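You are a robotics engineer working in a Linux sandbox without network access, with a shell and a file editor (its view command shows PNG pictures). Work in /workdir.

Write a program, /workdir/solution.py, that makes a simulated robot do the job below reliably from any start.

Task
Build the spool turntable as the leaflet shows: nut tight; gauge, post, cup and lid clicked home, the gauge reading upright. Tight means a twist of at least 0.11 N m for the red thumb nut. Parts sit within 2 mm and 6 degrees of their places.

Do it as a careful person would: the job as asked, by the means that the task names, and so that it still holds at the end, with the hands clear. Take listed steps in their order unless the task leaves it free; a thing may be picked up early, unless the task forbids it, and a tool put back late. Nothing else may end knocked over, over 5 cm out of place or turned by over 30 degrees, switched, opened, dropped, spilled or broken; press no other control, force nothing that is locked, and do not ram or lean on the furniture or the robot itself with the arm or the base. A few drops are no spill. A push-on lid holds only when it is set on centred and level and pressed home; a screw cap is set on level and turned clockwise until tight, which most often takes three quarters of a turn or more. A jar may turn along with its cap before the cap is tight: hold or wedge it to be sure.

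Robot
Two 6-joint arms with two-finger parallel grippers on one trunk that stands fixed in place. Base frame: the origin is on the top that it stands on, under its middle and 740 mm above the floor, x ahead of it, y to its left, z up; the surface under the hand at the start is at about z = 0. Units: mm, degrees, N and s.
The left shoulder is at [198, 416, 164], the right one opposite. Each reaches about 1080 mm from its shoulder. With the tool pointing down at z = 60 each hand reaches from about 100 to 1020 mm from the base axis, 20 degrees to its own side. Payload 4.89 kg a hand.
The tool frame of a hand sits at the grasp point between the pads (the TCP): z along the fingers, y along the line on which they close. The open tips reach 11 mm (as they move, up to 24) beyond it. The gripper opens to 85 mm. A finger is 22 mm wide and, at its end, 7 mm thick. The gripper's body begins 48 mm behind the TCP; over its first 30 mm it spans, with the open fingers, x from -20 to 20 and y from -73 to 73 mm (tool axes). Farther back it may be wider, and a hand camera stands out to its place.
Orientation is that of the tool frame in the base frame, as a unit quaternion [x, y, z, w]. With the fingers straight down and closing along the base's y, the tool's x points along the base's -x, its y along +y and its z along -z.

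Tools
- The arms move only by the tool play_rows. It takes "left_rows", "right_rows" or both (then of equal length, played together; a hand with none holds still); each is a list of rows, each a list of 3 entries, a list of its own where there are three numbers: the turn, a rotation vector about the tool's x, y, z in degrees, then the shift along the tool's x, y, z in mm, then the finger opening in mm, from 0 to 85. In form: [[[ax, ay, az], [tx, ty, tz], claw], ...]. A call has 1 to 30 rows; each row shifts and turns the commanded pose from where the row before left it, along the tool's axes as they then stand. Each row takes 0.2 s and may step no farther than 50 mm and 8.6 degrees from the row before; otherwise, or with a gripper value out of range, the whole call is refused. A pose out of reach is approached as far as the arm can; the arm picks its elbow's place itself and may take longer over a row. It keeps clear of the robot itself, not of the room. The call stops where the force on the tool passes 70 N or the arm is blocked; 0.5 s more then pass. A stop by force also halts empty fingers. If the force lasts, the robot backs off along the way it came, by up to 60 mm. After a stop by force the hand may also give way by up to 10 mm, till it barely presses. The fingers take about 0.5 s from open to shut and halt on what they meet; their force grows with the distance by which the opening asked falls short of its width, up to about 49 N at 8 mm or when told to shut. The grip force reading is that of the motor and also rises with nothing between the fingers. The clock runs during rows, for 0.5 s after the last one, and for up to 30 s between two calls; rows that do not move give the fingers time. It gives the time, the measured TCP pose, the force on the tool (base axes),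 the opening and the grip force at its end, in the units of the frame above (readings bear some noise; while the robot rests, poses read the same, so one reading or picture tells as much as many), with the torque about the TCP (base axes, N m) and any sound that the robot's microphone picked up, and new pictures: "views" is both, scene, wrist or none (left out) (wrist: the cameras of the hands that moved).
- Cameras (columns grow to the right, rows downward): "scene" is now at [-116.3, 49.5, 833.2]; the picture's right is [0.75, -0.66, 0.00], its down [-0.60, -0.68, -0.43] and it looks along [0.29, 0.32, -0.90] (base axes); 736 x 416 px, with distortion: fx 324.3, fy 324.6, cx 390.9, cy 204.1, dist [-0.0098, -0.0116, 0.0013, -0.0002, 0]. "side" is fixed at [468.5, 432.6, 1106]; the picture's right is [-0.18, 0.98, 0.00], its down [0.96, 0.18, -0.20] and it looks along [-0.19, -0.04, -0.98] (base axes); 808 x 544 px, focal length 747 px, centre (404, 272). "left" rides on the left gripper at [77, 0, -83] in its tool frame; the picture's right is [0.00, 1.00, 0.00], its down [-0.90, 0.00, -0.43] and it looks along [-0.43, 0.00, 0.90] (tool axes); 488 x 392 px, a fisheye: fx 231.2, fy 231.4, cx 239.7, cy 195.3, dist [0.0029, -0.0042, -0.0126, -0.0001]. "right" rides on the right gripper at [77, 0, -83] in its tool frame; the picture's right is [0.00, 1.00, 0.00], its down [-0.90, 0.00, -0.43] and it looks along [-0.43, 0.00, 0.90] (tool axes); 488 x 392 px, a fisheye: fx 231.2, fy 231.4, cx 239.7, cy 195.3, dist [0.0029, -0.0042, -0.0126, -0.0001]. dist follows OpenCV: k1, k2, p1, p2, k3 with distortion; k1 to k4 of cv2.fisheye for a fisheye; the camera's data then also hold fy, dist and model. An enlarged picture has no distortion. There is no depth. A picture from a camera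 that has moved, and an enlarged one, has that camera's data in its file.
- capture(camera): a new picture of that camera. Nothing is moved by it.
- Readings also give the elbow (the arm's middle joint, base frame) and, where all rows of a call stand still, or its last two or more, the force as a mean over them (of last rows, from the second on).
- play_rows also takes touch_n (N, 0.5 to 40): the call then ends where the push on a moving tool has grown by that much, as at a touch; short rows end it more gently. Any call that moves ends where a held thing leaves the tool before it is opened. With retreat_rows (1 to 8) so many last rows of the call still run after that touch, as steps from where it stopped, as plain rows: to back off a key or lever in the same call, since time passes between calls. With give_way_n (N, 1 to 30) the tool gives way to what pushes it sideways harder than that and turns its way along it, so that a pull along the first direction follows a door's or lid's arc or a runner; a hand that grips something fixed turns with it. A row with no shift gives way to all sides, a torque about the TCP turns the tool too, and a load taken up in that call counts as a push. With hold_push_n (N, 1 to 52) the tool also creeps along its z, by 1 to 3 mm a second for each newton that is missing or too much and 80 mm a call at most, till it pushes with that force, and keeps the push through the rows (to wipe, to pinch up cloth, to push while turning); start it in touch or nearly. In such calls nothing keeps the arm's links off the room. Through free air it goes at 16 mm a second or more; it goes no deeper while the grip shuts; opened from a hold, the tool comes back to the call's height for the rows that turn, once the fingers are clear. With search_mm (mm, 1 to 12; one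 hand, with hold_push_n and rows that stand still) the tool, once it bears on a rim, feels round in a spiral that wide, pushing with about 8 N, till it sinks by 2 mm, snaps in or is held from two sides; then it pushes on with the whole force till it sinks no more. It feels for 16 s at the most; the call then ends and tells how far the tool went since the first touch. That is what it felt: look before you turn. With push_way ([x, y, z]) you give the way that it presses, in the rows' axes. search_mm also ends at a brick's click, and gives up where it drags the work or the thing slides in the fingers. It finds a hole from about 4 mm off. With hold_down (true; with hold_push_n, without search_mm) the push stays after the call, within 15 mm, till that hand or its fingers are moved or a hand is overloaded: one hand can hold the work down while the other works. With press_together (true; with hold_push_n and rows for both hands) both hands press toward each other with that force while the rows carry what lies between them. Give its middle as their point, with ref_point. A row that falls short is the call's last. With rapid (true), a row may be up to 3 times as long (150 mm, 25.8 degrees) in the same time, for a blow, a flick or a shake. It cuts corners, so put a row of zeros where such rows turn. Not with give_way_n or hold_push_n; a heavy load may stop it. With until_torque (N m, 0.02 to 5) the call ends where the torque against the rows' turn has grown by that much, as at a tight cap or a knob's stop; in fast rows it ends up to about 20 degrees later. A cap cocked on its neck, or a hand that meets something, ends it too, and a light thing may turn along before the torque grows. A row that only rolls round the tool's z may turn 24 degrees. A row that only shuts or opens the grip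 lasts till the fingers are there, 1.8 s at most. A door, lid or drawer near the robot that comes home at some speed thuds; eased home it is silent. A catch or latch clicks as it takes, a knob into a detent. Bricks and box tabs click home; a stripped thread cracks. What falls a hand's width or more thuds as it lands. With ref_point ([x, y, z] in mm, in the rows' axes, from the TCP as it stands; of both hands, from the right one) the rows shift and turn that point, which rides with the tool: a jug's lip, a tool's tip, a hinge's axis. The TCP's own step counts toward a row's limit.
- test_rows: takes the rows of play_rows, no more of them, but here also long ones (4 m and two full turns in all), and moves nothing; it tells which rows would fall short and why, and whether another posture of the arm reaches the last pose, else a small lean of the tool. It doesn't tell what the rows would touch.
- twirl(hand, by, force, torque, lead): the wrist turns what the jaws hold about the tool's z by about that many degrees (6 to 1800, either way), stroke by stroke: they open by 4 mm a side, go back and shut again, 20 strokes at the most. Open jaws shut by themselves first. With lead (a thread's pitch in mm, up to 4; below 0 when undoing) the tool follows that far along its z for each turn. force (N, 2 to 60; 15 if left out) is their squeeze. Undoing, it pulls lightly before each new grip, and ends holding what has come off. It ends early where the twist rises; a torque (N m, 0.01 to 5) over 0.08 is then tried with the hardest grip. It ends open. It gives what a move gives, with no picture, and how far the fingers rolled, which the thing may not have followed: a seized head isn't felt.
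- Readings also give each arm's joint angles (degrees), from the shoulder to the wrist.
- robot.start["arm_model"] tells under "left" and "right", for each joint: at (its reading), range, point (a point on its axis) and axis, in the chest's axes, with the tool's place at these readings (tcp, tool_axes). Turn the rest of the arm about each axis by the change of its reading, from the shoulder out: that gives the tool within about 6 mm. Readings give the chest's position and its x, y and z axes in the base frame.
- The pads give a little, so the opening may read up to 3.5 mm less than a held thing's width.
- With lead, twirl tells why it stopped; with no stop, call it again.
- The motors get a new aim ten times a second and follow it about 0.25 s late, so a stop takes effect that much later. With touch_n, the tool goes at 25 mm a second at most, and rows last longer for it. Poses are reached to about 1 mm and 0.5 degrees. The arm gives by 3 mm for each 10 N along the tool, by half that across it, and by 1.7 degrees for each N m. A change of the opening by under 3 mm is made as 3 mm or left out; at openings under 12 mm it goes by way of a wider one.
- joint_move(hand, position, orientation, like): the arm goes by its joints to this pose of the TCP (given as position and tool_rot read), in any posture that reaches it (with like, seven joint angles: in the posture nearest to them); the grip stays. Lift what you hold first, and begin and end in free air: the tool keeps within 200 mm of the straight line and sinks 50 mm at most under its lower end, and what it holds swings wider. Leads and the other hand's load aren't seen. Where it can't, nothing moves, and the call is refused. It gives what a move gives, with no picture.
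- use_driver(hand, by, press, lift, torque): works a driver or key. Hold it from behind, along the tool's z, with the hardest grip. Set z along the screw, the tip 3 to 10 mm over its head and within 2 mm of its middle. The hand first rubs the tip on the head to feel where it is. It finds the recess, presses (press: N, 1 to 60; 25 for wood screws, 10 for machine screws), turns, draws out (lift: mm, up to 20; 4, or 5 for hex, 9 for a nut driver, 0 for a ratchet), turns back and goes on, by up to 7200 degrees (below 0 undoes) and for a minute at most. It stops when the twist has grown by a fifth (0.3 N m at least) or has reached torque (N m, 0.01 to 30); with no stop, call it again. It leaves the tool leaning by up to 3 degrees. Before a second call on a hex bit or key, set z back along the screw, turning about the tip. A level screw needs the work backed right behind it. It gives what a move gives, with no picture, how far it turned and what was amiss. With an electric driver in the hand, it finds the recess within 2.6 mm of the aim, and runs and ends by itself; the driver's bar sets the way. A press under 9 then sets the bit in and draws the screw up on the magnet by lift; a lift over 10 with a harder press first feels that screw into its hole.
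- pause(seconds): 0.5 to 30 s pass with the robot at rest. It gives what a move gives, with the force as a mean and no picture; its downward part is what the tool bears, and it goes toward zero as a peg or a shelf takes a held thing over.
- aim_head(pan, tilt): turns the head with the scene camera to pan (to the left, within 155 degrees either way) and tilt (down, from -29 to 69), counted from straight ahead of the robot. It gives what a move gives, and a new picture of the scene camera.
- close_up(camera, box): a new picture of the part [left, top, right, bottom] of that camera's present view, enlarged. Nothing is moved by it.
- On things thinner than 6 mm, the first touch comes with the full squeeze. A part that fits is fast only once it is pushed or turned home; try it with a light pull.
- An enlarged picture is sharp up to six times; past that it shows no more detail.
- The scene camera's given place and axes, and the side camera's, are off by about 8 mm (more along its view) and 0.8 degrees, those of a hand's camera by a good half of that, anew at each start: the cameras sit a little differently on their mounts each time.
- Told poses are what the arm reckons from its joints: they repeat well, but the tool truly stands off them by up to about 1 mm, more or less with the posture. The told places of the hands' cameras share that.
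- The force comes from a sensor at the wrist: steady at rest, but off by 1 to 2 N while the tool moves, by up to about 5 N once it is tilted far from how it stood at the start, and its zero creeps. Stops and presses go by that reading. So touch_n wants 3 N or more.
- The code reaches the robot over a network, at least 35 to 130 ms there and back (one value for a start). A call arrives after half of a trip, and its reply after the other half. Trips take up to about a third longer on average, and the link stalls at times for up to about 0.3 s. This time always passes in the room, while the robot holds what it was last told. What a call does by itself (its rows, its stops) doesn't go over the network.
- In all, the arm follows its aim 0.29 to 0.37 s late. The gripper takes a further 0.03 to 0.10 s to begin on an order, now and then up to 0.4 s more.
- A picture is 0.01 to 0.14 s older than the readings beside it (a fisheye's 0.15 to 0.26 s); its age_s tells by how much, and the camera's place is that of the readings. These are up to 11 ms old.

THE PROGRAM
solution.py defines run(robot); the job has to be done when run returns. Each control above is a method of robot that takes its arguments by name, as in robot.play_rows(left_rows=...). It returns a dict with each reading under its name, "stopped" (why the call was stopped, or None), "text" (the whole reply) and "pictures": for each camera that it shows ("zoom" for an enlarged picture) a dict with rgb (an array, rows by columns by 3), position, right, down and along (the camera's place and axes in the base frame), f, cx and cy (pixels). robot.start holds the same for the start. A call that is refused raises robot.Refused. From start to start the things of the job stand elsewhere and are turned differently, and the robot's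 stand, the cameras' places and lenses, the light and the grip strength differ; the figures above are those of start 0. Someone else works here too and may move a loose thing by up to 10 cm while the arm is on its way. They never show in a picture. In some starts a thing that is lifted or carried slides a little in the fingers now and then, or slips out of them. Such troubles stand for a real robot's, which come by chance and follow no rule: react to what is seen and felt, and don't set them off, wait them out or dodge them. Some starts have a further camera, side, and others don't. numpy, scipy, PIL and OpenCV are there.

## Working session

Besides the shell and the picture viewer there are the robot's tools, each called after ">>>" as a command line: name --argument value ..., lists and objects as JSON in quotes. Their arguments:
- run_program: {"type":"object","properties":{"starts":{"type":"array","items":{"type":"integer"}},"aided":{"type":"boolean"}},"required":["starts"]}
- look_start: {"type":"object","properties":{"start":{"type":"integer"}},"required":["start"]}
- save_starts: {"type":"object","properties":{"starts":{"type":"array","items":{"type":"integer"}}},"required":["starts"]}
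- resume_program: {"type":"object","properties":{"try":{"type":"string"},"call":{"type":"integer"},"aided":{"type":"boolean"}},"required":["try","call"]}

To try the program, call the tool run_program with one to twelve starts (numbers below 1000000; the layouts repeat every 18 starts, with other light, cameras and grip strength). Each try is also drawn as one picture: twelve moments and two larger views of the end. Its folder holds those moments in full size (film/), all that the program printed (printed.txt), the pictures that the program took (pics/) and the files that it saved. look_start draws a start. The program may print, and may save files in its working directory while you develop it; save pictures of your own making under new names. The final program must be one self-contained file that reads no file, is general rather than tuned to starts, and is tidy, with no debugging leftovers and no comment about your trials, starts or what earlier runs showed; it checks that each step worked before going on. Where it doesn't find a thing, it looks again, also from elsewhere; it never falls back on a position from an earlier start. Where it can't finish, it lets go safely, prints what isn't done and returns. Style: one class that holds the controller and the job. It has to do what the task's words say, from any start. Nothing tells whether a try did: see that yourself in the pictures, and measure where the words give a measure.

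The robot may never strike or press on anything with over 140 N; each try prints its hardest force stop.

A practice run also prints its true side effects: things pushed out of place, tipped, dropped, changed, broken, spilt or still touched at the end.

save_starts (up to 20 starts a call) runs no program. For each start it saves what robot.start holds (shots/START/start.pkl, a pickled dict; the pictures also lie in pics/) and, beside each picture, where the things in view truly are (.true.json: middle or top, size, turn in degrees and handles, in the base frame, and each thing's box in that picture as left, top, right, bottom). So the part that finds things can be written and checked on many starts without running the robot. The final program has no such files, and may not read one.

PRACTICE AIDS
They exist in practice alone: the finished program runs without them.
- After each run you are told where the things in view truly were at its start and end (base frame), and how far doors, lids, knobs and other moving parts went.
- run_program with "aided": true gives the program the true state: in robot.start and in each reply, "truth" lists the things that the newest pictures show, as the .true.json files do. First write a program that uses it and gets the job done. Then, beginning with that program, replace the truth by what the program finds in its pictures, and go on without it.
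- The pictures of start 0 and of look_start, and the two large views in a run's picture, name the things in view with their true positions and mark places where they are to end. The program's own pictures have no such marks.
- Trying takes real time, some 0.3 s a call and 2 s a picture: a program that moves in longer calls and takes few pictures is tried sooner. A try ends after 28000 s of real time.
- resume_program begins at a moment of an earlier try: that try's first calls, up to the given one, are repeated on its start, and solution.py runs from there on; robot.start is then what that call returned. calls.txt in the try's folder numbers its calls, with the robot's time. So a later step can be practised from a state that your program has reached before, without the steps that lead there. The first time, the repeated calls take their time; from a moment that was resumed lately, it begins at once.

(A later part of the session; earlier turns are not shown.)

```bash
cd /workdir/dev; cat p1_geometry.py
```

```text
"""Builds the spool turntable with both arms, guided by the two hand cameras.

Every thing is modelled as a few drums and slabs. The models are matched to the
edges in the pictures to find where things are, and the same models keep the
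hands clear of them. Lengths are in mm, angles in degrees, forces in N.
"""

from contextlib import suppress
from itertools import compress, islice, product, takewhile
from math import acos, asin, atan2, cos, degrees, hypot, radians, sin
from types import SimpleNamespace as Record

import cv2
import numpy as np
from scipy.spatial.transform import Rotation

UP = np.array([0.0, 0.0, 1.0])
ON_TABLE = np.eye(6)[[0, 1]]
ON_TABLE_TURNING = np.eye(6)[[0, 1, 5]]
IN_SPACE = np.eye(6)[[0, 1, 2]]
IN_SPACE_TURNING = np.eye(6)[[0, 1, 2, 5]]

# --------------------------------------------------------------------------- the kit


def drum(radius, bottom, top, bevel=0.0, bore=0.0, funnel=0.0, at=(0.0, 0.0)):
    """An upright cylinder with a bevelled top edge and, maybe, a funnelled bore."""
    return Record(radius=radius, bottom=bottom, top=top, bevel=bevel, bore=bore,
                  funnel=funnel, at=np.array(at, float))


def slab(length, width, bottom, top, corner=0.0):
    """A plate with rounded corners, centred on the thing's origin."""
    return Record(half=np.array([length, width]) / 2, bottom=bottom, top=top, corner=corner)


def shape(colour, drums=(), plate=None, grip=None, repeat=0):
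    """grip: width between the fingers, and their lowest height over the thing's foot.
    repeat: the turn after which it looks the same again; 0 for a round thing."""
    reach = np.linalg.norm(plate.half) if plate and not drums else max(
        [np.linalg.norm(d.at) + d.radius for d in drums] + [max(plate.half) if plate else 0])
    top = max([d.top for d in drums] + [plate.top if plate else 0])
    return Record(colour=colour, drums=drums, plate=plate, grip=grip, repeat=repeat,
                  reach=reach, top=top, span=hypot(reach, max(top, 0.7 * reach if plate else 0)))


MIDDLE, STUD, GAUGE_RING, SOCKET = (0.0, 0.0), (-25.0, 0.0), (76.0, -36.0), (80.0, 41.5)
POD_RINGS = [(-91.0, -50.0), (-91.0, 50.0)]
BASE_CORNERS = [(110, 70), (-110, 70), (-110, -70), (110, -70)]
POCKETS = [(36 * cos(radians(a)), 36 * sin(radians(a))) for a in range(0, 360, 60)]
TRAY_SEATS = list(product((-46.0, 0.0, 46.0), (-23.0, 23.0)))

SHAPES = {
    "leaflet": shape("grey", plate=slab(297, 420, -150, 0), repeat=360),
    "base": shape("grey", [drum(5, 12, 51.2, 1, at=STUD), drum(3, 51.2, 62, 1.2, at=STUD),
                           drum(24.4, 12, 19.2, 0, 21.25, 1.2, GAUGE_RING),
                           drum(12, 12, 30, 0, 8.2, 1.2, SOCKET)]
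                  + [drum(16.6, 12, 24, 0, 13.35, 1.2, at) for at in POD_RINGS],
                  slab(220, 140, 0, 12, 10), (10, 36), 360),
    "tray": shape("grey", [drum(10, 5, 9, at=at) for at in TRAY_SEATS],
                  slab(140, 90, 0, 5, 6), repeat=180),
    "spool": shape("grey", [drum(50, 41, 44, 0, 26, 2), drum(46.5, 3, 41), drum(50, 0, 3)],
                   grip=(26, 18)),
    "platter": shape("blue", [drum(54.7, 0, 5), drum(25.4, 5, 19, 2, 5.2)], grip=(50.8, 6.5)),
    "race": shape("grey", [drum(50, 0, 3), drum(15, 3, 14, 0, 5.2)], grip=(30, 4.5)),
    "cage": shape("orange", [drum(50, 0, 6), drum(20, 6, 14.5, 0, 15.4)]
                  + [drum(0, 6, 6, 0, 8.3, at=at) for at in POCKETS], grip=(40, 7.3), repeat=60),
    "gauge": shape("grey", [drum(21, 0, 17.2, 1)], slab(30, 20, 17.2, 17.2), (42, 8.7), 360),
    "pod": shape("grey", [drum(13, 35, 40, 1.2), drum(12.95, 5, 35), drum(13, 1.2, 5), drum(11.8, 0, 1.2)],
                 grip=(26, 19)),
    "cup": shape("yellow", [drum(15, 0, 21.3, 0, 11.3, 1.1)], grip=(30, 4)),
    "lid": shape("teal", [drum(15, 0, 14, 1)], grip=(30, 3)),
    "felt": shape("pink", [drum(11, 0, 18, 1)], grip=(22, 9.7)),
    "nut": shape("red", [drum(10.9, 0, 13, 0, 3), drum(0, 13, 13, 0, 4)], grip=(22, 2.5)),
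    "post": shape("grey", [drum(8, 0, 38), drum(5, 38, 47, 1.2)], grip=(16, 21)),
    "stud": shape("grey", [drum(5, 12, 62)], grip=(10, 36)),
    "column": shape("grey", [drum(75, 0, 30), drum(66, 30, 220)]),
    "mast": shape("grey", [drum(46, 0, 115), drum(36, 90, 115, at=(42, 0)),
                           drum(30, 115, 300, at=(-10, 0))]),
    "ball": shape("grey", [drum(7, 2, 16, 3)], grip=(16, 5)),
}
DISCS = ("race", "cage", "platter", "spool")
REVERSIBLE = ("pod", "felt", "spool")
BALL_RADIUS = 8.0
SPOOL_WALL = 36.8
FELT_PINCH = 19.5
LEAFLET_SLOPE = 62.0
NUT_HOME, NUT_TORQUE, THREAD_PITCH = 51.2, 0.18, 1.0


def fitting(kind, hand, support, site, entry, seat, clicks=False):
    """A step of the leaflet: a part goes to a site on its support. Its foot begins to
    engage at the height `entry` over the table and comes to rest at `seat`."""
    where = np.add(SUPPORTS[support], site)
    hover = max(entry, 63 if tuple(where) == STUD else 0) + 9
    return Record(kind=kind, hand=hand, support=support, site=site, where=where, hover=hover,
                  entry=entry, seat=seat, clicks=clicks)


SUPPORTS = {"base": MIDDLE, "race": STUD, "cage": STUD, "platter": STUD, "post": SOCKET, "cup": SOCKET}
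STEPS = [
    *(fitting("pod", "left", "base", site, 24, 12) for site in POD_RINGS),
    fitting("gauge", "right", "base", GAUGE_RING, 19.2, 12, clicks=True),
    fitting("race", "left", "base", STUD, 51.2, 12),
    fitting("cage", "left", "race", MIDDLE, 26, 15),
    *(fitting("ball", "left", "cage", site, 21, 15) for site in POCKETS),
    fitting("platter", "right", "base", STUD, 51.2, 31),
    fitting("nut", "right", "base", STUD, 62, 57),
    fitting("post", "right", "base", SOCKET, 30, 12, clicks=True),
    fitting("cup", "right", "post", MIDDLE, 59, 50, clicks=True),
    fitting("felt", "right", "cup", MIDDLE, 71.3, 63.3),
    fitting("lid", "right", "cup", MIDDLE, 81.3, 71.3, clicks=True),
    fitting("spool", "right", "platter", MIDDLE, 50, 36),
]


def run_of(steps):
    """The first steps, as far as one hand does them."""
    return list(takewhile(lambda step: step.hand == steps[0].hand, steps))


# Colours as log(red / green), log(blue / green) and log(green), less those of the mat.
COLOURS = [
    ("mat", (0, 0, -0.1)), ("grey", (0.24, 0.11, 0.42)), ("grey", (0.23, 0.16, -0.7)),
    ("orange", (0.82, -0.45, -0.26)), ("blue", (-0.22, 0.65, -0.26)),
    ("pink", (0.62, 0.25, -0.04)), ("red", (1.05, 0.05, -0.5)), ("yellow", (0.42, -0.9, 0.15)),
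    ("teal", (-0.55, 0.12, 0.1)), ("green", (-0.6, -0.6, -0.5)),
]

# --------------------------------------------------------------------------- the robot

SIDES = {"left": 1.0, "right": -1.0}
CAMERA_AT = np.array([77.0, 0.0, -83.0])
CAMERA_AXES = Rotation.from_euler("xyz", [-25.52, 0, 90], degrees=True).as_matrix()
HAND_BODY = np.array(
    [(x, y, z) for x, z in ((0, -48), *product((-21, 21), (-48, -64, -80))) for y in range(-74, 75, 16)]
    + [(radius * cos(a), radius * sin(a), z) for a in np.arange(14) * np.pi / 7
       for radius, z in ((46, -92), (46, -112), (46, -150), (65, -210), (65, -300))]
    + [CAMERA_AT + corner for corner in product((-22, -7, 7, 22), (-22, -7, 7, 22), (-22, 22))])
MAST = np.array([-160.0, 0.0, 250.0])
PITCHES = (0, -10, -20, 10, -30, -40)
STEEP_PITCHES = range(-60, 31, 5)
APPROACH, RELEASE = 12.0, 7.0
FIXTURES = [("column", (60, 420, 0)), ("column", (60, -420, 0)), ("mast", (0, 0, 0))]


def turn(vector):
    """The rotation matrix of a rotation vector in degrees."""
    return cv2.Rodrigues(np.radians(np.asarray(vector, float)))[0]


def turn_between(first, second):
    """The rotation vector from one orientation to another, in the axes of the first."""
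    return Rotation.from_matrix(first.T @ second).as_rotvec(degrees=True)


def wrap(angle, period=360):
    return (angle + period / 2) % period - period / 2


def heading(rot):
    """The turn of a thing about the vertical."""
    return degrees(atan2(-rot[0, 1], rot[1, 1]))


def tilt_of(rot):
    """How far a thing is from upright."""
    return degrees(acos(np.clip(rot[2, 2], -1, 1)))


def stance(yaw, pitch=0.0):
    """The tool pointing down with its camera on the -x side, tipped by pitch (below 0:
    toward the camera's side) and then turned by yaw."""
    return turn([0, 0, yaw]) @ turn([0, 180 - pitch, 0])


def pitch_of(rot):
    return degrees(asin(np.clip(-rot[2, 0], -1, 1)))


def tip_length(opening):
    """How far the fingertips reach beyond the TCP."""
    return float(np.interp(opening, [0, 16, 30, 42, 50, 70, 85],
                           [24.3, 24.4, 23.7, 22.4, 21.0, 16.4, 11.2]))


def hand_points(opening):
    """Points on the outside of the fingers, the gripper and its camera, in tool axes."""
    inner, tip = opening / 2, tip_length(opening)
    points = []
    for back, thick in ((0, 7.3), (8, 7.3), (17, 8), (27, 15), (37, 24), (50, 34)):
        points += [(x, side * y, tip - back) for x in (-11, -5.5, 0, 5.5, 11)
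                   for y in (inner, inner + thick) for side in (-1, 1)]
    points += [(x, side * (inner + y), tip - back) for x in (-18, 18) for side in (-1, 1)
               for back, y in ((48, 6), (48, 18), (60, 0), (60, 14), (60, 28))]
    return np.vstack([points, HAND_BODY])


def grip_pose(part, yaw, pitch):
    """The tool's pose when it grips a standing part at this yaw and pitch."""
    width, low = part.shape.grip
    rot, side = stance(yaw, pitch), 1 if pitch > 0 else -1
    inset = 6.0 if part.kind == "ball" else 11 * cos(radians(pitch)) * (1 - abs(pitch) / 55)
    corner = part.pos + low * UP + turn([0, 0, yaw]) @ (-side * inset, 0, 0)
    aside = SPOOL_WALL if part.kind == "spool" else 0.0
    return corner - rot @ (11 * side, aside, tip_length(width)), rot


def rescue_grips(part):
    """The tool poses that grip a part however it lies, with the fingers closing level."""
    axis, tilt = part.rot[:, 2], tilt_of(part.rot)
    toward = degrees(atan2(axis[1], axis[0]))
    yaws = (toward, toward + 180) if 6 < tilt < 170 else range(0, 360, 30)
    if tilt < 40:
        lean = Rotation.align_vectors([axis], [UP])[0].as_matrix()
        for yaw, pitch, higher in product(yaws, (20, *PITCHES), (0, 2)):
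            pos, rot = grip_pose(thing(part.kind, higher * UP), yaw, pitch)
            yield part.pos + lean @ pos, lean @ rot
    elif part.kind not in DISCS:
        for yaw, pitch, depth in product(yaws, STEEP_PITCHES, (10, 7, 5.5, 4.5)):
            inside = depth / (cos(radians(pitch)) + abs(sin(radians(pitch))))
            rot = stance(yaw, pitch)
            point = np.sign(pitch) * (11 - inside), 0, tip_length(part.shape.grip[0]) - inside
            yield middle_of(part) - rot @ point, rot


def grip_on(hand, part, pos, rot):
    """How a part lies in a hand that is at this pose."""
    return Record(hand=hand, part=part, pos=(part.pos - pos) @ rot, rot=rot.T @ part.rot,
                  origin=part.pos.copy(), score=None)


def resting_pitch(grip):
    """The tool's pitch at which a held part is best stood on the table, and how poorly."""
    part = grip.part
    body = skin(part.shape) @ grip.rot.T + grip.pos
    fingers = hand_points(part.shape.grip[0] + RELEASE)
    options = []
    for pitch in STEEP_PITCHES:
        rot = stance(0, pitch)
        drop = max(0.0, (body @ rot[2]).min() - (fingers @ rot[2]).min())
        lean = 0.0 if part.kind == "ball" else unsteadiness(part, rot @ grip.rot)
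        options.append((lean + drop / 8 + abs(pitch) / 400, pitch))
    return min(options)[::-1]


def off_line(point, first, second):
    """The distance of a point from the line between two others."""
    way = second - first
    along = min(1.0, max(0.0, (point - first) @ way / (way @ way)))
    return float(np.linalg.norm(point - first - along * way))


def wrist_roll(hand, pos, rot):
    """The last joint's angle at this tool pose; None if the arm can't take the pose
    with its elbow up and clear of the robot."""
    side, along = SIDES[hand], rot[:, 2]
    foot = np.array([60.0, 420.0 * side, 0.0])
    hub = foot + 164 * UP
    wrist = pos - 242 * along - hub
    out = hypot(wrist[0], wrist[1])
    if out < 150:
        return None
    swing = atan2(wrist[1], wrist[0]) + side * asin(134 / out)
    ahead = np.array([cos(swing), sin(swing), 0])
    aside = side * np.array([sin(swing), -cos(swing), 0])
    if abs(swing) > radians(167) or abs(along @ aside) > 0.82:
        return None
    link = ahead * -(along @ UP) + UP * (along @ ahead)
    link /= np.linalg.norm(link)
    span = wrist - 100 * link - 134 * aside
    bend = (span @ span - 425 ** 2 - 392 ** 2) / (2 * 425 * 392)
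    if not cos(radians(157.5)) < bend < cos(radians(10)):
        return None
    lean = atan2(span @ ahead, span[2]) - atan2(392 * sin(acos(bend)), 425 + 392 * bend)
    elbow = hub + 425 * (sin(lean) * ahead + cos(lean) * UP)
    shoulder, upper_end = hub + 138 * aside, elbow + 138 * aside
    camera, body = pos + rot @ CAMERA_AT, pos - 90 * along
    other = foot * [1, -1, 1]
    roll = degrees(atan2(np.cross(link, rot[:, 0]) @ along, -link @ rot[:, 0]))
    margins = [
        168 - abs(roll),
        hub[2] + span[2] - 135,
        off_line(camera, foot, hub) - 105,
        min(off_line(camera, hub, shoulder), off_line(camera, shoulder, upper_end)) - 114,
        off_line(camera, elbow, hub + span) - 112,
        min(off_line(body, hub, shoulder), off_line(body, shoulder, upper_end)) - 146,
        off_line(MAST, shoulder, upper_end) - 228,
        hypot(*(upper_end - MAST)[:2]) - 185,
        off_line(camera, other, other + 200 * UP) - 108,
        min(off_line(body + k * rot[:, 1], other, other + 200 * UP) - least
            for k, least in ((-50, 128), (0, 133), (50, 128))),
    ]
    return roll if min(margins) > 0 else None


def well_in_reach(hand, pos, rot, spare=8.0):
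    """Whether the arm can take this pose and those a little to each side of it."""
    return all(wrist_roll(hand, pos + spare * np.array(way), rot) is not None
               for way in ((1, 0, 0), (-1, 0, 0), (0, 1, 0), (0, -1, 0)))


def in_reach(step, pos, rot, spare=8.0):
    """Whether a step's hand gets to its site while the base stands at this pose."""
    part = thing(step.kind, pos + rot @ (*step.where, step.seat))
    yaws = range(0, 360, 30)
    if step.kind == "nut":
        return sum(well_in_reach(step.hand, *grip_pose(part, yaw, 0), spare) for yaw in yaws) > 10
    return any(well_in_reach(step.hand, *grip_pose(part, yaw, pitch), spare)
               for pitch in PITCHES for yaw in yaws)


# --------------------------------------------------------------------------- solids


def thing(kind, pos, rot=None):
    """A thing of the kit at a place; `on` is the thing that carries it, if any."""
    return Record(kind=kind, shape=SHAPES[kind], pos=np.array(pos, float),
                  rot=np.eye(3) if rot is None else rot, on=None, marks=None)


def middle_of(item):
    return item.pos + item.shape.top / 2 * item.rot[:, 2]


def tipping(item):
    """The ways in which a round thing can move: three shifts, and two tips about its middle."""
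< truncated lines 328-365 >
...s.append((np.linalg.norm(np.maximum(edge, 0), axis=-1)
                       + np.minimum(edge.max(-1), 0) - plate.corner, plate))
    nearest = np.inf
    for beside, solid in solids:
        over = np.maximum(local[..., 2] - solid.top, solid.bottom - local[..., 2])
        outside = np.hypot(np.maximum(beside, 0), np.maximum(over, 0))
        nearest = np.minimum(nearest, outside + np.minimum(np.maximum(beside, over), 0))
    return nearest


def ring(at, radius, height, step):
    """Points round a level circle, with their tangents."""
    angle = np.linspace(0, 2 * np.pi, max(12, int(2 * np.pi * radius / step)), endpoint=False)
    c, s = np.cos(angle), np.sin(angle)
    return np.c_[at[0] + radius * c, at[1] + radius * s, 0 * c + height], np.c_[-s, c, 0 * c]


def skin(form):
    """Points on the underside and round the rims of a round part, in its own axes."""
    widest = max(form.drums, key=lambda d: d.radius)
    rims = [(radius, 0) for radius in np.arange(widest.radius, 0, -9)]
    rims += [(d.radius, d.top) for d in form.drums if d.radius]
    return np.vstack([ring(MIDDLE, radius, height, 8)[0] for radius, height in rims])


def line(first, second, step):
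    """Points along a straight edge, short of its ends, with their tangents."""
    first, second = np.array(first, float), np.array(second, float)
    length = np.linalg.norm(second - first)
    count = max(1, int(length / step))
    points = first + (np.arange(count)[:, None] + 0.5) / count * (second - first)
    return points, np.tile((second - first) / length, (count, 1))


def edges(item, eye, step):
    """Points and tangents of the rims and outlines that a thing may show to an eye."""
    if item.marks is not None:
        return item.marks[0] @ item.rot.T + item.pos, item.marks[1] @ item.rot.T
    eye = (eye - item.pos) @ item.rot
    found = []
    if item.kind == "ball":
        points, tangents = ring((0, 0), BALL_RADIUS, 0, step / 2)
        facing = Rotation.align_vectors([eye - BALL_RADIUS * UP], [UP])[0]
        found.append((facing.apply(points) + BALL_RADIUS * UP, facing.apply(tangents)))
    for d in item.shape.drums if item.kind != "ball" else ():
        rims = {(d.radius - d.bevel, d.top), (d.radius, d.top - d.bevel), (d.radius, d.bottom),
                (d.bore + d.funnel, d.top), (d.bore, d.top - d.funnel)}
        found += [ring(d.at, radius, height, step) for radius, height in sorted(rims) if radius]
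        way = eye[:2] - d.at
        if d.top - d.bottom > 4 and np.linalg.norm(way) > d.radius + 1:
            for sign in (-1, 1):
                angle = atan2(way[1], way[0]) + sign * acos(d.radius / np.linalg.norm(way))
                x, y = d.at + d.radius * np.array([cos(angle), sin(angle)])
                found.append(line((x, y, d.bottom), (x, y, d.top - d.bevel), step / 2))
    plate = item.shape.plate
    if plate:
        for axis, sign in product((0, 1), (-1, 1)):
            ends = np.zeros((2, 3))
            ends[:, axis] = sign * plate.half[axis]
            ends[:, 1 - axis] = np.array([-1, 1]) * (plate.half[1 - axis] - plate.corner)
            side_seen = plate.bottom == 0 and sign * eye[axis] > plate.half[axis]
            found.append(line(*(ends + (0 if side_seen else plate.top) * UP), step))
    points, tangents = (np.vstack(each) for each in zip(*found))
    return points @ item.rot.T + item.pos, tangents @ item.rot.T


def behind_box(points, eye, low, high):
    """Which points an upright box hides from an eye."""
    way = eye - points + 1e-9
    first, second = (np.array(low) - points) / way, (np.array(high) - points) / way
    enter, leave = np.minimum(first, second).max(1), np.maximum(first, second).min(1)
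    return np.maximum(enter, 0) < np.minimum(leave, 1)


def behind(item, points, eye):
    """Which points a thing hides from an eye."""
    points, eye = (points - item.pos) @ item.rot, (eye - item.pos) @ item.rot
    way = eye - points + 1e-9
    hidden = np.zeros(len(points), bool)
    for d in item.shape.drums:
        if d.radius and item.kind != "ball":
            ends = (np.array([[d.bottom + 0.1], [d.top - d.bevel - 0.1]]) - points[:, 2]) / way[:, 2]
            enter, leave = np.maximum(ends.min(0), 0), np.minimum(ends.max(0), 1)
            start, run = points[:, :2] - d.at, way[:, :2]
            closest = np.clip(-(start * run).sum(1) / (run * run).sum(1), enter, leave)
            near, far = (np.linalg.norm(start + t[:, None] * run, axis=1) for t in (closest, leave))
            hidden |= (enter < leave) & (near < d.radius - 0.1) & (far > d.bore + d.funnel)
    plate = item.shape.plate
    if plate and plate.top > plate.bottom:
        hidden |= behind_box(points, eye, (*(1 - plate.half), plate.bottom),
                             (*(plate.half - 1), plate.top - 0.5))
    return hidden


def behind_hand(view, points):
    """Which points the hand hides from its own camera."""
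    points, eye = (points - view.pos) @ view.rot, (view.eye - view.pos) @ view.rot
    inner, tip = view.opening / 2, tip_length(view.opening)
    hidden = behind_box(points, eye, (-40, -75, -200), (28, 75, -42))
    for flip in ([1, 1, 1], [1, -1, 1]):
        for low, high in (((-12, inner - 1, -48), (12, inner + 9, tip + 1)),
                          ((-15, inner - 1, -48), (15, inner + 26, tip - 22)),
                          ((-20, 3, -60), (20, inner + 45, tip - 40))):
            hidden |= behind_box(points * flip, eye * flip, low, high)
    return hidden


# --------------------------------------------------------------------------- pictures


def mount_view(view, mount):
    """Places a view's camera, given its mount's offset (shift, then turn) on the hand."""
    view.eye = view.pos + view.rot @ (CAMERA_AT + mount[:3])
    view.axes = view.rot @ CAMERA_AXES @ turn(mount[3:])


def project(view, points):
    """The pixels of points in a view."""
    local = (points - view.eye) @ view.axes
    if view.dist is None:
        return local[..., :2] / np.maximum(local[..., 2:], 1) * view.focal + view.centre
    aside = np.maximum(np.linalg.norm(local[..., :2], axis=-1, keepdims=True), 1e-9)
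    angle = np.minimum(np.arctan2(aside, local[..., 2:]), 1.5)
    bent = angle * np.polyval([*view.dist[::-1], 1], angle ** 2)
    return local[..., :2] / aside * bent * view.focal + view.centre


def in_picture(view, pixels, border=3):
    height, width = view.rgb.shape[:2]
    return ((pixels > border) & (pixels < [width - 1 - border, height - 1 - border])).all(-1)


def sample(image, pixels, interpolation=cv2.INTER_LINEAR):
    """An image's values at a grid of pixels; 0 outside."""
    return np.concatenate([cv2.remap(image, pixels[k:k + 30000].astype(np.float32), None, interpolation)
                           for k in range(0, len(pixels), 30000)])


def edge_field(view):
    """For each pixel: how clearly an edge runs there, and its doubled direction."""
    if view.field is None:
        dx, dy = (cv2.Sobel(view.soft, -1, *order) / 8 for order in ((1, 0), (0, 1)))
        xx, yy, xy = (dx * dx).sum(2), (dy * dy).sum(2), (dx * dy).sum(2)
        view.noise = float(np.sqrt(np.percentile(xx + yy, 30))) + 0.003
        view.field = np.dstack([xx - yy, 2 * xy]) / (xx + yy + (5 * view.noise) ** 2)[..., None]
    return view.field


def sharpness(view, item):
    """To how many pixels the edges of a thing can be matched."""
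    return max(0.8, 0.2 * view.focal[0] / np.linalg.norm(item.pos - view.eye))


def edge_agreement(view, pixels, normals, blur):
    """How well each row of pixels lies on edges with these normals: 0 by chance, 1 at best."""
    field = sample(cv2.GaussianBlur(edge_field(view), (0, 0), blur), pixels)
    doubled = np.c_[normals[:, 0] ** 2 - normals[:, 1] ** 2, 2 * normals.prod(1)]
    return field.reshape(len(pixels), -1) @ doubled.astype(np.float32).ravel() / len(normals)


def nearest_edges(view, pixels, normals, span):
    """The offsets along the normals to the strongest edges nearby, and which were found."""
    edge_field(view)
    offsets = np.arange(-span - 1, span + 1.01, 0.5)
    across = pixels[:, None] + normals[:, None] * offsets[:, None]
    along = normals[:, None, ::-1] * [-1, 1]
    profile = sum(sample(view.soft, across + k * along, cv2.INTER_CUBIC) for k in (-1.2, 0, 1.2)) / 3
    slope = np.linalg.norm(profile[:, 2:] - profile[:, :-2], axis=2)
    peak = np.clip(slope.argmax(1), 1, slope.shape[1] - 2)
    before, at, after = (slope[np.arange(len(peak)), peak + k] for k in (-1, 0, 1))
    exact = offsets[peak + 1] + 0.25 * (before - after) / np.minimum(before - 2 * at + after, -1e-6)
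    return exact, (at >= before) & (at >= after) & (at > 3 * view.noise)


def robust_step(slopes, misses, scale, stiffness):
    """The change of the unknowns that best removes the misses, with outliers played down."""
    step = np.zeros(slopes.shape[1])
    for _ in range(6):
        weighted = slopes.T / (1 + ((misses - slopes @ step) / scale) ** 2)
        step = np.linalg.solve(weighted @ slopes + np.diag(stiffness), weighted @ misses)
    return step


def figures_on_top(view, gauge):
    """How far the ink on the gauge's display lies toward its upper edge, where the bold
    figures are: below 0 if the gauge is in truth turned by half a turn."""
    x, y = np.meshgrid(np.arange(-14, 14.1, 0.25), np.arange(-9, 9.1, 0.25))
    face = np.dstack([x, y, 0 * x + gauge.shape.top]) @ gauge.rot.T + gauge.pos
    shade = np.log(sample(view.soft[..., 1], project(view, face)) + 1)
    ink = cv2.morphologyEx(shade, cv2.MORPH_BLACKHAT, np.ones((13, 13)))
    return float((ink * y).sum() / (ink.sum() + 1e-9))


def marks_on(view, part):
    """Points and tangents, in a part's axes, of the sharp edges that an enlarged picture
    shows on it. They tell a slide in the fingers better than the model's edges do."""
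    field = edge_field(view)
    dx, dy = (np.int16(cv2.Sobel(view.soft, -1, *order) * 8 / view.noise) for order in ((1, 0), (0, 1)))
    pixels = np.argwhere(cv2.Canny(dx, dy, 500, 900, L2gradient=True))[:, ::-1]
    pixels = pixels[::len(pixels) // 2500 + 1]
    rays = np.c_[(pixels - view.centre) / view.focal, np.ones(len(pixels))] @ view.axes.T
    depths = (middle_of(part) - view.eye) @ view.axes[:, 2] + np.linspace(-1, 1, 160) * part.shape.span
    spots = view.eye + rays[:, None] * depths[:, None]
    if part.kind == "ball":
        hits = np.linalg.norm(spots - part.pos - BALL_RADIUS * part.rot[:, 2], axis=2) < BALL_RADIUS + 0.3
    else:
        hits = gaps(part, spots) < 0.5
    points = spots[np.arange(len(spots)), hits.argmax(1)]
    doubled = field[pixels[:, 1], pixels[:, 0]]
    angles = np.arctan2(doubled[:, 1], doubled[:, 0]) / 2
    tangents = np.c_[-np.sin(angles), np.cos(angles)] @ view.axes[:, :2].T
    kept = hits.any(1) & ~behind_hand(view, points)
    return (points[kept] - part.pos) @ part.rot, tangents[kept] @ part.rot


def shine(view, middles):
    """How much a ball at each of these middles would outshine both its surroundings and
    its own darkest spot: a mirror ball shows the bright room beside the dark hand."""
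    rays = middles - view.eye
    first = np.cross(rays, view.axes[:, 1])
    frames = np.stack([first, np.cross(rays, first)], 1)
    frames /= np.linalg.norm(frames, axis=2, keepdims=True)
    step = 1.0 if view.dist is None else 2.0
    disc = np.vstack([ring(MIDDLE, radius, 0, step)[0] for radius in np.arange(4, 0, -step)])
    inner, outer = (sample(view.soft.min(2) ** 2, project(view, middles[:, None] + points[:, :2] @ frames))
                    for points in (disc, ring(MIDDLE, 10.5, 0, 4)[0]))
    dark, bright = np.percentile(inner, (3, 98), axis=1)
    return bright / (np.maximum(dark, np.percentile(outer, 80, axis=1)) + 1)


def gleams(views, ball):
    """Whether enlarged pictures show a ball at its place."""
    return np.mean([shine(view, ball.pos[None] + BALL_RADIUS * UP) for view in views]) > 1.85 + 0.1 * len(views)


def colour_mask(view, colour):
    """1 at the pixels that are nearer to this colour than to any other known one."""
    if view.colours is None:
        red, green, blue = cv2.split(np.log(view.soft ** 2 + 4))
        tint = np.dstack([red - green, blue - green, green])
        mat = (tint[..., 0] < -0.08) & (tint[..., 1] < 0.02) & (tint[..., :2].sum(2) < -0.2)
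        tint -= np.median(tint[mat], axis=0) if mat.mean() > 0.02 else (-0.23, -0.14, 4.9)
        view.colours = np.argmin([(((tint - known) * (1, 1, 0.25)) ** 2).sum(2)
                                  for _, known in COLOURS], axis=0)
    return np.array([name == colour for name, _ in COLOURS], np.float32)[view.colours]


def likely_places(view, kind, around, reach):
    """Things of a kind wherever the mat round a point shows a patch of their colour and
    size, each with how well the patch suits."""
    form = SHAPES[kind]
    cell, border = (4.0, 12.0) if form.reach > 30 else (1.5, 6.0)
    face = form.plate if form.reach > 60 else max(form.drums, key=lambda d: d.radius)
    steps = np.arange(-reach - form.reach, reach + form.reach, cell)
    ground = np.dstack([*np.meshgrid(around[0] + steps, around[1] + steps),
                        np.full((len(steps),) * 2, face.top)])
    pixels = project(view, ground)
    coloured, mat = (sample(colour_mask(view, name), pixels) for name in (form.colour, "mat"))
    size = int((1.3 * form.reach + border) / cell)
    offsets = np.dstack(np.meshgrid(*[np.arange(-size, size + 1) * cell] * 2))
    yaws = range(-40, 41, 5) if kind == "leaflet" else range(-180, 0, 9) if form.reach > 60 else [0]
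    scores = []
    for yaw in yaws:
        local = offsets @ turn([0, 0, yaw])[:2, :2]
        if kind == "leaflet":
            outside = np.maximum(-local[..., 0], np.abs(local[..., 1]) - face.half[1])
            outside[local[..., 0] > 20] = np.inf
        elif face is form.plate:
            outside = (np.abs(local) - face.half).max(2)
        else:
            outside = np.linalg.norm(local, axis=2) - face.radius
            outside[outside < face.bore - face.radius] = np.inf
        inside, rim = outside < 0, (outside > 1) & (outside < 1 + border)
        scores.append(np.prod([cv2.filter2D(image, -1, mask / mask.sum(), borderType=cv2.BORDER_CONSTANT)
                               for image, mask in ((coloured, inside), (mat, rim))], axis=0))
    best, found = np.max(scores, axis=0), []
    while len(found) < 8 and best.max() > 0.25:
        row, column = np.unravel_index(best.argmax(), best.shape)
        item = thing(kind, [*ground[row, column, :2], 0],
                     turn([0, 0, yaws[np.argmax([score[row, column] for score in scores])]]))
        if kind == "leaflet":
            item.rot = item.rot @ turn([0, -LEAFLET_SLOPE, 0])
            item.pos += face.half[0] * item.rot[:, 0]
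        found.append((float(best[row, column]), item))
        cv2.circle(best, (int(column), int(row)), int(max(form.reach, 20) / cell), 0, -1)
    return found
```

```bash
cd /workdir/dev; cat p2_core.py
```

```text
# --------------------------------------------------------------------------- the job

TALLEST = 70.0
CLEARANCE, LOAD_CLEARANCE, DOUBTFUL_CLEARANCE = 7.0, 11.0, 22.0
ATTEMPTS = 10
STANDBY = {"left": ((250.0, 820.0, 280.0), 65.0), "right": ((330.0, 60.0, 280.0), 45.0)}
PARKING = {"left": ((-333.0, 695.0, 330.0), 145.0), "right": ((360.0, -230.0, 330.0), 20.0)}

TABLE_MIDDLE = (300, 440)
KIT_BORDER = -120
FREE_PLACES = list(product(range(100, 461, 20), range(-40, 861, 20)))
LOOKOUTS = {
    "left": [(130, 760, 30), (390, 720, 0), (380, 450, 0), (480, 820, 20), (250, 850, 90)],
    "right": [(380, 130, 0), (130, 130, 0), (320, 290, 50), (480, 60, 30), (250, 60, 90)],
}
CALIBRATION_VIEWS = [(0, 0, 150), (0, -30, 80), (75, 0, 70), (40, 22, 90), (-40, 22, 90), (-75, 0, 70)]
KIT = ("leaflet base tray spool platter race cage gauge pod pod cup lid felt nut post").split()


class TurntableBuilder:
    """Looks, moves and builds. A move that goes wrong raises RuntimeError; a thing, a view
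    or a way that can't be found raises LookupError."""

    def __init__(self, robot):
        self.robot = robot
        self.troubles = (RuntimeError, LookupError, robot.Refused)
        self.state = robot.start
        self.lens = {hand: robot.start["pictures"][hand] for hand in SIDES}
        self.mount = {hand: np.zeros(6) for hand in SIDES}
        self.table = {hand: 0.0 for hand in SIDES}
        self.opening = {hand: 85.0 for hand in SIDES}
        self.aim = {hand: self.pose(hand) for hand in SIDES}
        self.things = [thing(*each) for each in FIXTURES]
        self.walls = np.array([610.0, 1020.0])
        self.steps = [Record(**vars(step), part=None) for step in STEPS]
        self.tried = []
        self.held = None
        self.clicked = False

    # ----------------------------------------------------------------------- moving

    def call(self, name, **arguments):
        self.state = getattr(self.robot, name)(**arguments)
        sounds = self.state["text"].partition("heard:")[2]
        self.clicked |= "snap" in sounds or "click" in sounds
        return self.state

    def pose(self, hand):
        """The tool's measured place, with heights counted from the table, and its axes."""
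        return (np.array(self.state[hand + "_position"]) - self.table[hand] * UP,
                Rotation.from_quat(self.state[hand + "_tool_rot"]).as_matrix())

    def rows(self, hand, path):
        """The rows that lead from the commanded pose through a list of poses."""
        poses = [self.aim[hand]] + path
        return [[turn_between(rot, next_rot).tolist(), ((next_pos - pos) @ rot).tolist(),
                 float(self.opening[hand])]
                for (pos, rot), (next_pos, next_rot) in zip(poses, poses[1:])]

    def play(self, hand, path, pace=40.0, rest=0, **options):
        """Moves through the poses at up to `pace` a row, then stands for `rest` rows.
        Returns why the robot stopped early, if it did."""
        poses, steps = [self.aim[hand]] + list(path), []
        for (pos, rot), (next_pos, next_rot) in zip(poses, poses[1:]):
            spin = turn_between(rot, next_rot)
            count = int(max(np.linalg.norm(next_pos - pos) / pace, np.linalg.norm(spin) / 8)) + 1
            steps += [(pos + (next_pos - pos) * k / count, rot @ turn(spin * k / count))
                      for k in range(1, count + 1)]
        steps += [poses[-1]] * rest
        for first in range(0, len(steps), 30):
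            part = steps[first:first + 30]
            reply = self.call("play_rows", **{hand + "_rows": self.rows(hand, part)}, **options)
            self.aim[hand] = self.pose(hand) if reply["stopped"] else part[-1]
            if self.held and "left the tool" in (reply["stopped"] or ""):
                raise RuntimeError(f"the {self.let_go().kind} slipped out of the fingers")
            if reply["stopped"]:
                return reply["stopped"]
        return None

    def glide(self, hand, path, pace=40.0):
        """Moves through free air and makes sure that the hand arrives."""
        goal_pos, goal_rot = path[-1]
        for _ in range(3):
            stopped = self.play(hand, path, pace, rest=3)
            if stopped and "left the tool" not in stopped:
                raise RuntimeError(f"the {hand} hand was stopped: {stopped}")
            pos, rot = self.pose(hand)
            if (np.linalg.norm(pos - goal_pos) < 1.5
                    and np.linalg.norm(turn_between(rot, goal_rot)) < 0.9):
                return
            self.aim[hand] = pos, rot
            if (np.linalg.norm(self.state[hand + "_ft_force"]) > 10
                    or len(path) > 1 and np.linalg.norm(pos - goal_pos) > 25):
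                break
            path = path[-1:]
        raise RuntimeError(f"the {hand} hand fell short")

    def set_fingers(self, hand, opening):
        self.opening[hand] = float(np.clip(opening, 0, 85))
        self.play(hand, [], rest=3)
        return self.state[hand + "_width"]

    def follow_hand(self):
        """Puts the held part where the hand has it now, and returns it."""
        pos, rot = self.pose(self.held.hand)
        part = self.held.part
        part.pos, part.rot = pos + rot @ self.held.pos, rot @ self.held.rot
        return part

    def let_go(self):
        """Counts the part as no longer held, and returns it."""
        part = self.follow_hand()
        part.marks = self.held = None
        return part

    def room(self, points, ignore=()):
        """The distances of points from the table, the walls and all things, up to 40."""
        nearest = np.minimum(points[..., 2], 40)
        nearest = np.minimum(nearest, (self.walls - points[..., :2]).min(-1))
        for item in self.things:
            near = np.linalg.norm(points[..., :2] - item.pos[:2], axis=-1) < item.shape.span + 40
            if near.any() and not any(item is other for other in ignore):
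                nearest[near] = np.minimum(nearest[near], gaps(item, points[near]))
        return nearest

    def carried_points(self, hand):
        """Points on the hand and on what it holds, in tool axes."""
        points = [hand_points(self.opening[hand])] if not self.held else []
        points.append(hand_points(self.state[hand + "_width"]))
        if self.held and self.held.hand == hand:
            points.append(skin(self.held.part.shape) @ self.held.rot.T + self.held.pos)
        return np.vstack(points)

    def routes(self, hand, pos, rot, lowest, clearance):
        """Ways to a pose that keep low but clear of all things, the best ones first."""
        start, start_rot = self.aim[hand]
        way = pos - start
        aside = np.cross(UP, way) / max(hypot(way[0], way[1]), 60)
        homeward = ((400, 420 * SIDES[hand], 0) - start - way / 2) * [1, 1, 0]
        homeward /= np.linalg.norm(homeward) + 1
        bows = sorted([(bow, side * bow * aside) for bow in (15, 30, 50, 80, 130, 220) for side in (1, -1)]
                      + [(bow, bow * homeward) for bow in (0, 50, 100, 200)], key=lambda each: each[0])
        yaw, swing = heading(start_rot), wrap(heading(rot) - heading(start_rot))
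        pitch, tipping = pitch_of(start_rot), pitch_of(rot) - pitch_of(start_rot)
        points, ignore = self.carried_points(hand), [self.held.part] if self.held else []
        ends = [self.room(points @ axes.T + place + clearance * UP, ignore).min() - 0.5
                for place, axes in (self.aim[hand], (pos, rot))]
        found = []
        for detour, swing in ((0, swing), (300, swing - np.copysign(360, swing))):
            for bow, bulge in bows:
                found.sort(key=lambda each: each[0])
                while found and found[0][0] <= detour + bow:
                    yield found.pop(0)[1]
                count = min(26, 2 + int(np.linalg.norm(way) / 12 + bow / 8 + abs(swing) / 12))
                shares = np.linspace(0, 1, count + 1)[:, None]
                places = start + way * shares + bulge * 4 * shares * (1 - shares)
                places[:, 2] = floor = max(lowest, min(start[2], pos[2]))
                axes = [stance(yaw + swing * t, pitch + tipping * t) for t in shares[:, 0]]
                swept = np.array([points @ each.T for each in axes])
                needs = np.min([np.minimum(clearance, least + np.linalg.norm((places - end)[:, :2], axis=1) / 5)
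                                for least, end in zip(ends, (start, pos))], axis=0)
                low = np.ones(count + 1, bool)
                while low.any() and places[:, 2].max() < floor + 150:
                    low[low] = self.room(swept[low] + places[low, None], ignore).min(1) < needs[low]
                    places[low, 2] += 4
                heights = np.r_[start[2], places[:, 2], pos[2]]
                places[:, 2] = np.max([heights[:-2], heights[1:-1], heights[2:]], axis=0)
                path = list(zip(places, axes))
                rolls = [wrist_roll(hand, *pose) for pose in path[1:]]
                if not low.any() and None not in rolls and np.abs(np.diff(rolls)).max() < 90:
                    found.append((detour + bow + (12 if self.held else 5) * (places[:, 2].mean() - floor), path))
        yield from (path for _, path in sorted(found, key=lambda each: each[0]))

    def travel(self, hand, pos, rot, opening=None, lowest=0.0, clearance=CLEARANCE):
        """Takes the hand to a pose by a way that is in reach and clear of all things."""
        if opening is not None:
            self.opening[hand] = float(opening)
        self.tried.append((hand, pos, rot, 20))
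        for path in islice(self.routes(hand, pos, rot, lowest, clearance), 12):
            path.append((pos, rot))
            verdict = self.robot.test_rows(**{hand + "_rows": self.rows(hand, path)})["text"]
            if "fall short" not in verdict:
                self.glide(hand, path, 16.0 if self.held else 45.0)
                self.tried.pop()
                return
        raise LookupError(f"no clear way for the {hand} hand")

    def misgiving(self, hand, pos, rot):
        """How much poses like this one have failed during the present step."""
        return sum(weight for other, place, axes, weight in self.tried
                   if hand == other and hypot(*(pos - place)[:2]) < 60 and np.trace(rot.T @ axes) > 2.9)

    def park(self, hand):
        if np.linalg.norm(self.aim[hand][0] - PARKING[hand][0]) > 5:
            for place, yaw in (STANDBY[hand], PARKING[hand]):
                self.travel(hand, np.array(place), stance(yaw), lowest=TALLEST + 60)

    def bring_in(self, hand):
        """Gets the other arm out of the way and this one over the work."""
        self.park("right" if hand == "left" else "left")
        if np.linalg.norm(self.aim[hand][0] - PARKING[hand][0]) < 5:
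            self.travel(hand, np.array(STANDBY[hand][0]), stance(STANDBY[hand][1]))

    # ----------------------------------------------------------------------- seeing

    def look(self, hand, at=None, radius=0.0):
        """A picture of the hand's camera; enlarged round a point if one is given."""
        pos, rot = self.pose(hand)
        lens = self.lens[hand]
        view = Record(hand=hand, pos=pos, rot=rot, opening=self.state[hand + "_width"],
                      focal=np.array([lens["f"], lens["fy"]]), dist=lens["dist"],
                      centre=np.array([lens["cx"], lens["cy"]]), field=None, colours=None)
        mount_view(view, self.mount[hand])
        if at is None:
            picture = self.robot.capture(camera=hand)["pictures"][hand]
        else:
            size = np.array(lens["rgb"].shape[1::-1])
            half = int(np.clip(1.1 * lens["f"] * radius / np.linalg.norm(at - view.eye), 44, 150))
            middle = np.clip(project(view, at), half, size - half).astype(int)
            box = [*(middle - half).tolist(), *(middle + half).tolist()]
            picture = self.robot.close_up(camera=hand, box=box)["pictures"]["zoom"]
            view.focal, view.dist = np.array([picture["f"]] * 2), None
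            view.centre = np.array([picture["cx"], picture["cy"]])
        axes = np.array([picture[name] for name in ("right", "down", "along")]).T
        view.rot = Rotation.from_matrix(axes @ CAMERA_AXES.T).as_matrix()
        view.rgb = np.asarray(picture["rgb"])
        view.soft = np.sqrt(cv2.GaussianBlur(view.rgb.astype(np.float32), (0, 0), 0.8) + 4)
        mount_view(view, self.mount[hand])
        if self.held and self.held.hand == hand:
            self.held.part.pos = pos + view.rot @ self.held.pos
            self.held.part.rot = view.rot @ self.held.rot
        return view

    def in_sight(self, view, points, subjects):
        """Which points are in the picture and hidden by nothing that is known."""
        seen = in_picture(view, project(view, points)) & ~behind_hand(view, points)
        others = [item for item in self.things if not any(item is each for each in subjects)]
        for item in [each for each in subjects if each.marks is None] + others:
            seen &= ~behind(item, points, view.eye)
        return seen

    def outline(self, view, subjects, ways):
        """The subjects' visible edge points, their pixels and normals, and how the pixels
        move as the subjects move in each of the ways (a shift and a turn each)."""
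        step = (12 if view.dist is None else 4) * np.linalg.norm(subjects[0].pos - view.eye) / view.focal[0]
        points, tangents = (np.vstack(each) for each in
                            zip(*(edges(item, view.eye, step) for item in subjects)))
        seen = self.in_sight(view, points, subjects)
        points, tangents = points[seen], tangents[seen]
        pixels = project(view, points)
        along = project(view, points + 0.1 * tangents) - pixels
        normals = along[:, ::-1] * [-1, 1] / (np.linalg.norm(along, axis=1, keepdims=True) + 1e-9)
        moves = [way[:3] + np.cross(np.radians(way[3:]), points - subjects[0].pos) for way in ways]
        slopes = np.dstack([10 * (project(view, points + 0.1 * move) - pixels) for move in moves])
        return points, pixels, normals, slopes

    def agreement(self, view, subjects):
        """How well the subjects' edges lie on the picture's: 0 by chance, 1 at best."""
        points, pixels, normals, _ = self.outline(view, subjects, ON_TABLE)
        if len(points) < 12:
            return 0.0
        return float(edge_agreement(view, pixels[None], normals, sharpness(view, subjects[0]))[0])

    def match(self, views, subjects, ways, spans):
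        """Moves the subjects together, in the given ways and by up to their spans, to
        where their edges lie on the pictures'. Returns how well they then agree."""
        spans, budget = np.array(spans, float), 6000 if len(ways) < 5 else 600

        def outlines():
            found = [(view, *self.outline(view, subjects, ways)) for view in views]
            return [each for each in found if len(each[1]) >= 12]

        def apply(amounts):
            change = amounts @ ways
            move_together(subjects, change[:3], turn(change[3:]))

        fine, blur = max(sharpness(view, subjects[0]) for view in views), np.inf
        while blur > fine and (shown := outlines()):
            rates = np.sqrt((np.vstack([each[4] for each in shown]) ** 2).sum(1).mean(0))
            blur = max(fine, min(0.6 * blur, (np.prod(2 * spans * rates) / budget) ** (1 / len(ways))))
            counts = np.minimum(np.ceil(spans * rates / blur), 60).astype(int)
            grid = np.stack(np.meshgrid(*(np.arange(-n, n + 1) * span / n for n, span
                                          in zip(counts, spans))), -1).reshape(-1, len(ways))
            scores = 0
            for view, points, pixels, normals, slopes in shown:
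                few = slice(None, None, len(points) * len(shown) // 160 + 1)
                shifted = pixels[few] + (slopes[few] @ grid.T.astype(np.float32)).transpose(2, 0, 1)
                scores = scores + edge_agreement(view, shifted, normals[few], blur)
            apply(grid[scores.argmax()])
            spans = np.minimum(spans, (2.5 if len(ways) < 5 else 1.2) * blur / rates)
        for span in (2.5 * fine, 2 * fine, 1.6 * fine):
            equations = []
            for view, points, pixels, normals, slopes in outlines():
                misses, found = nearest_edges(view, pixels, normals, span)
                equations.append(np.c_[np.einsum("ni,nik->nk", normals, slopes), misses][found])
                view.seen = (points[found], (pixels + normals * misses[:, None])[found], normals[found])
            if equations:
                equations = np.vstack(equations)
                apply(robust_step(equations[:, :-1], equations[:, -1], 0.6 * fine, 0.2 * rates ** 2))
        return float(np.mean([self.agreement(view, subjects) for view in views]))

    def colour_share(self, view, subjects):
        """The share of the first subject's upper faces that shows its own colour."""
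        item = subjects[0]
        if item.shape.drums and item.kind not in ("base", "tray"):
            points = np.vstack([ring(d.at, radius, d.top + 0.2, 3)[0] for d in item.shape.drums
                                for radius in np.arange(d.radius - 2, d.bore + 1, -2.5)])
        else:
            plate = item.shape.plate
            spread = np.array(list(product(np.linspace(-0.9, 0.9, 12), repeat=2)))
            points = np.c_[spread * plate.half, np.full(len(spread), plate.top + 0.2)]
        points = points @ item.rot.T + item.pos
        points = points[self.in_sight(view, points, subjects)]
        if len(points) < 5:
            return 0.0
        return float(sample(colour_mask(view, item.shape.colour), project(view, points)[None]).mean())

    def group(self, carrier):
        """A thing and all that it carries."""
        return [carrier] + [item for item in self.things if item.on is carrier]
```

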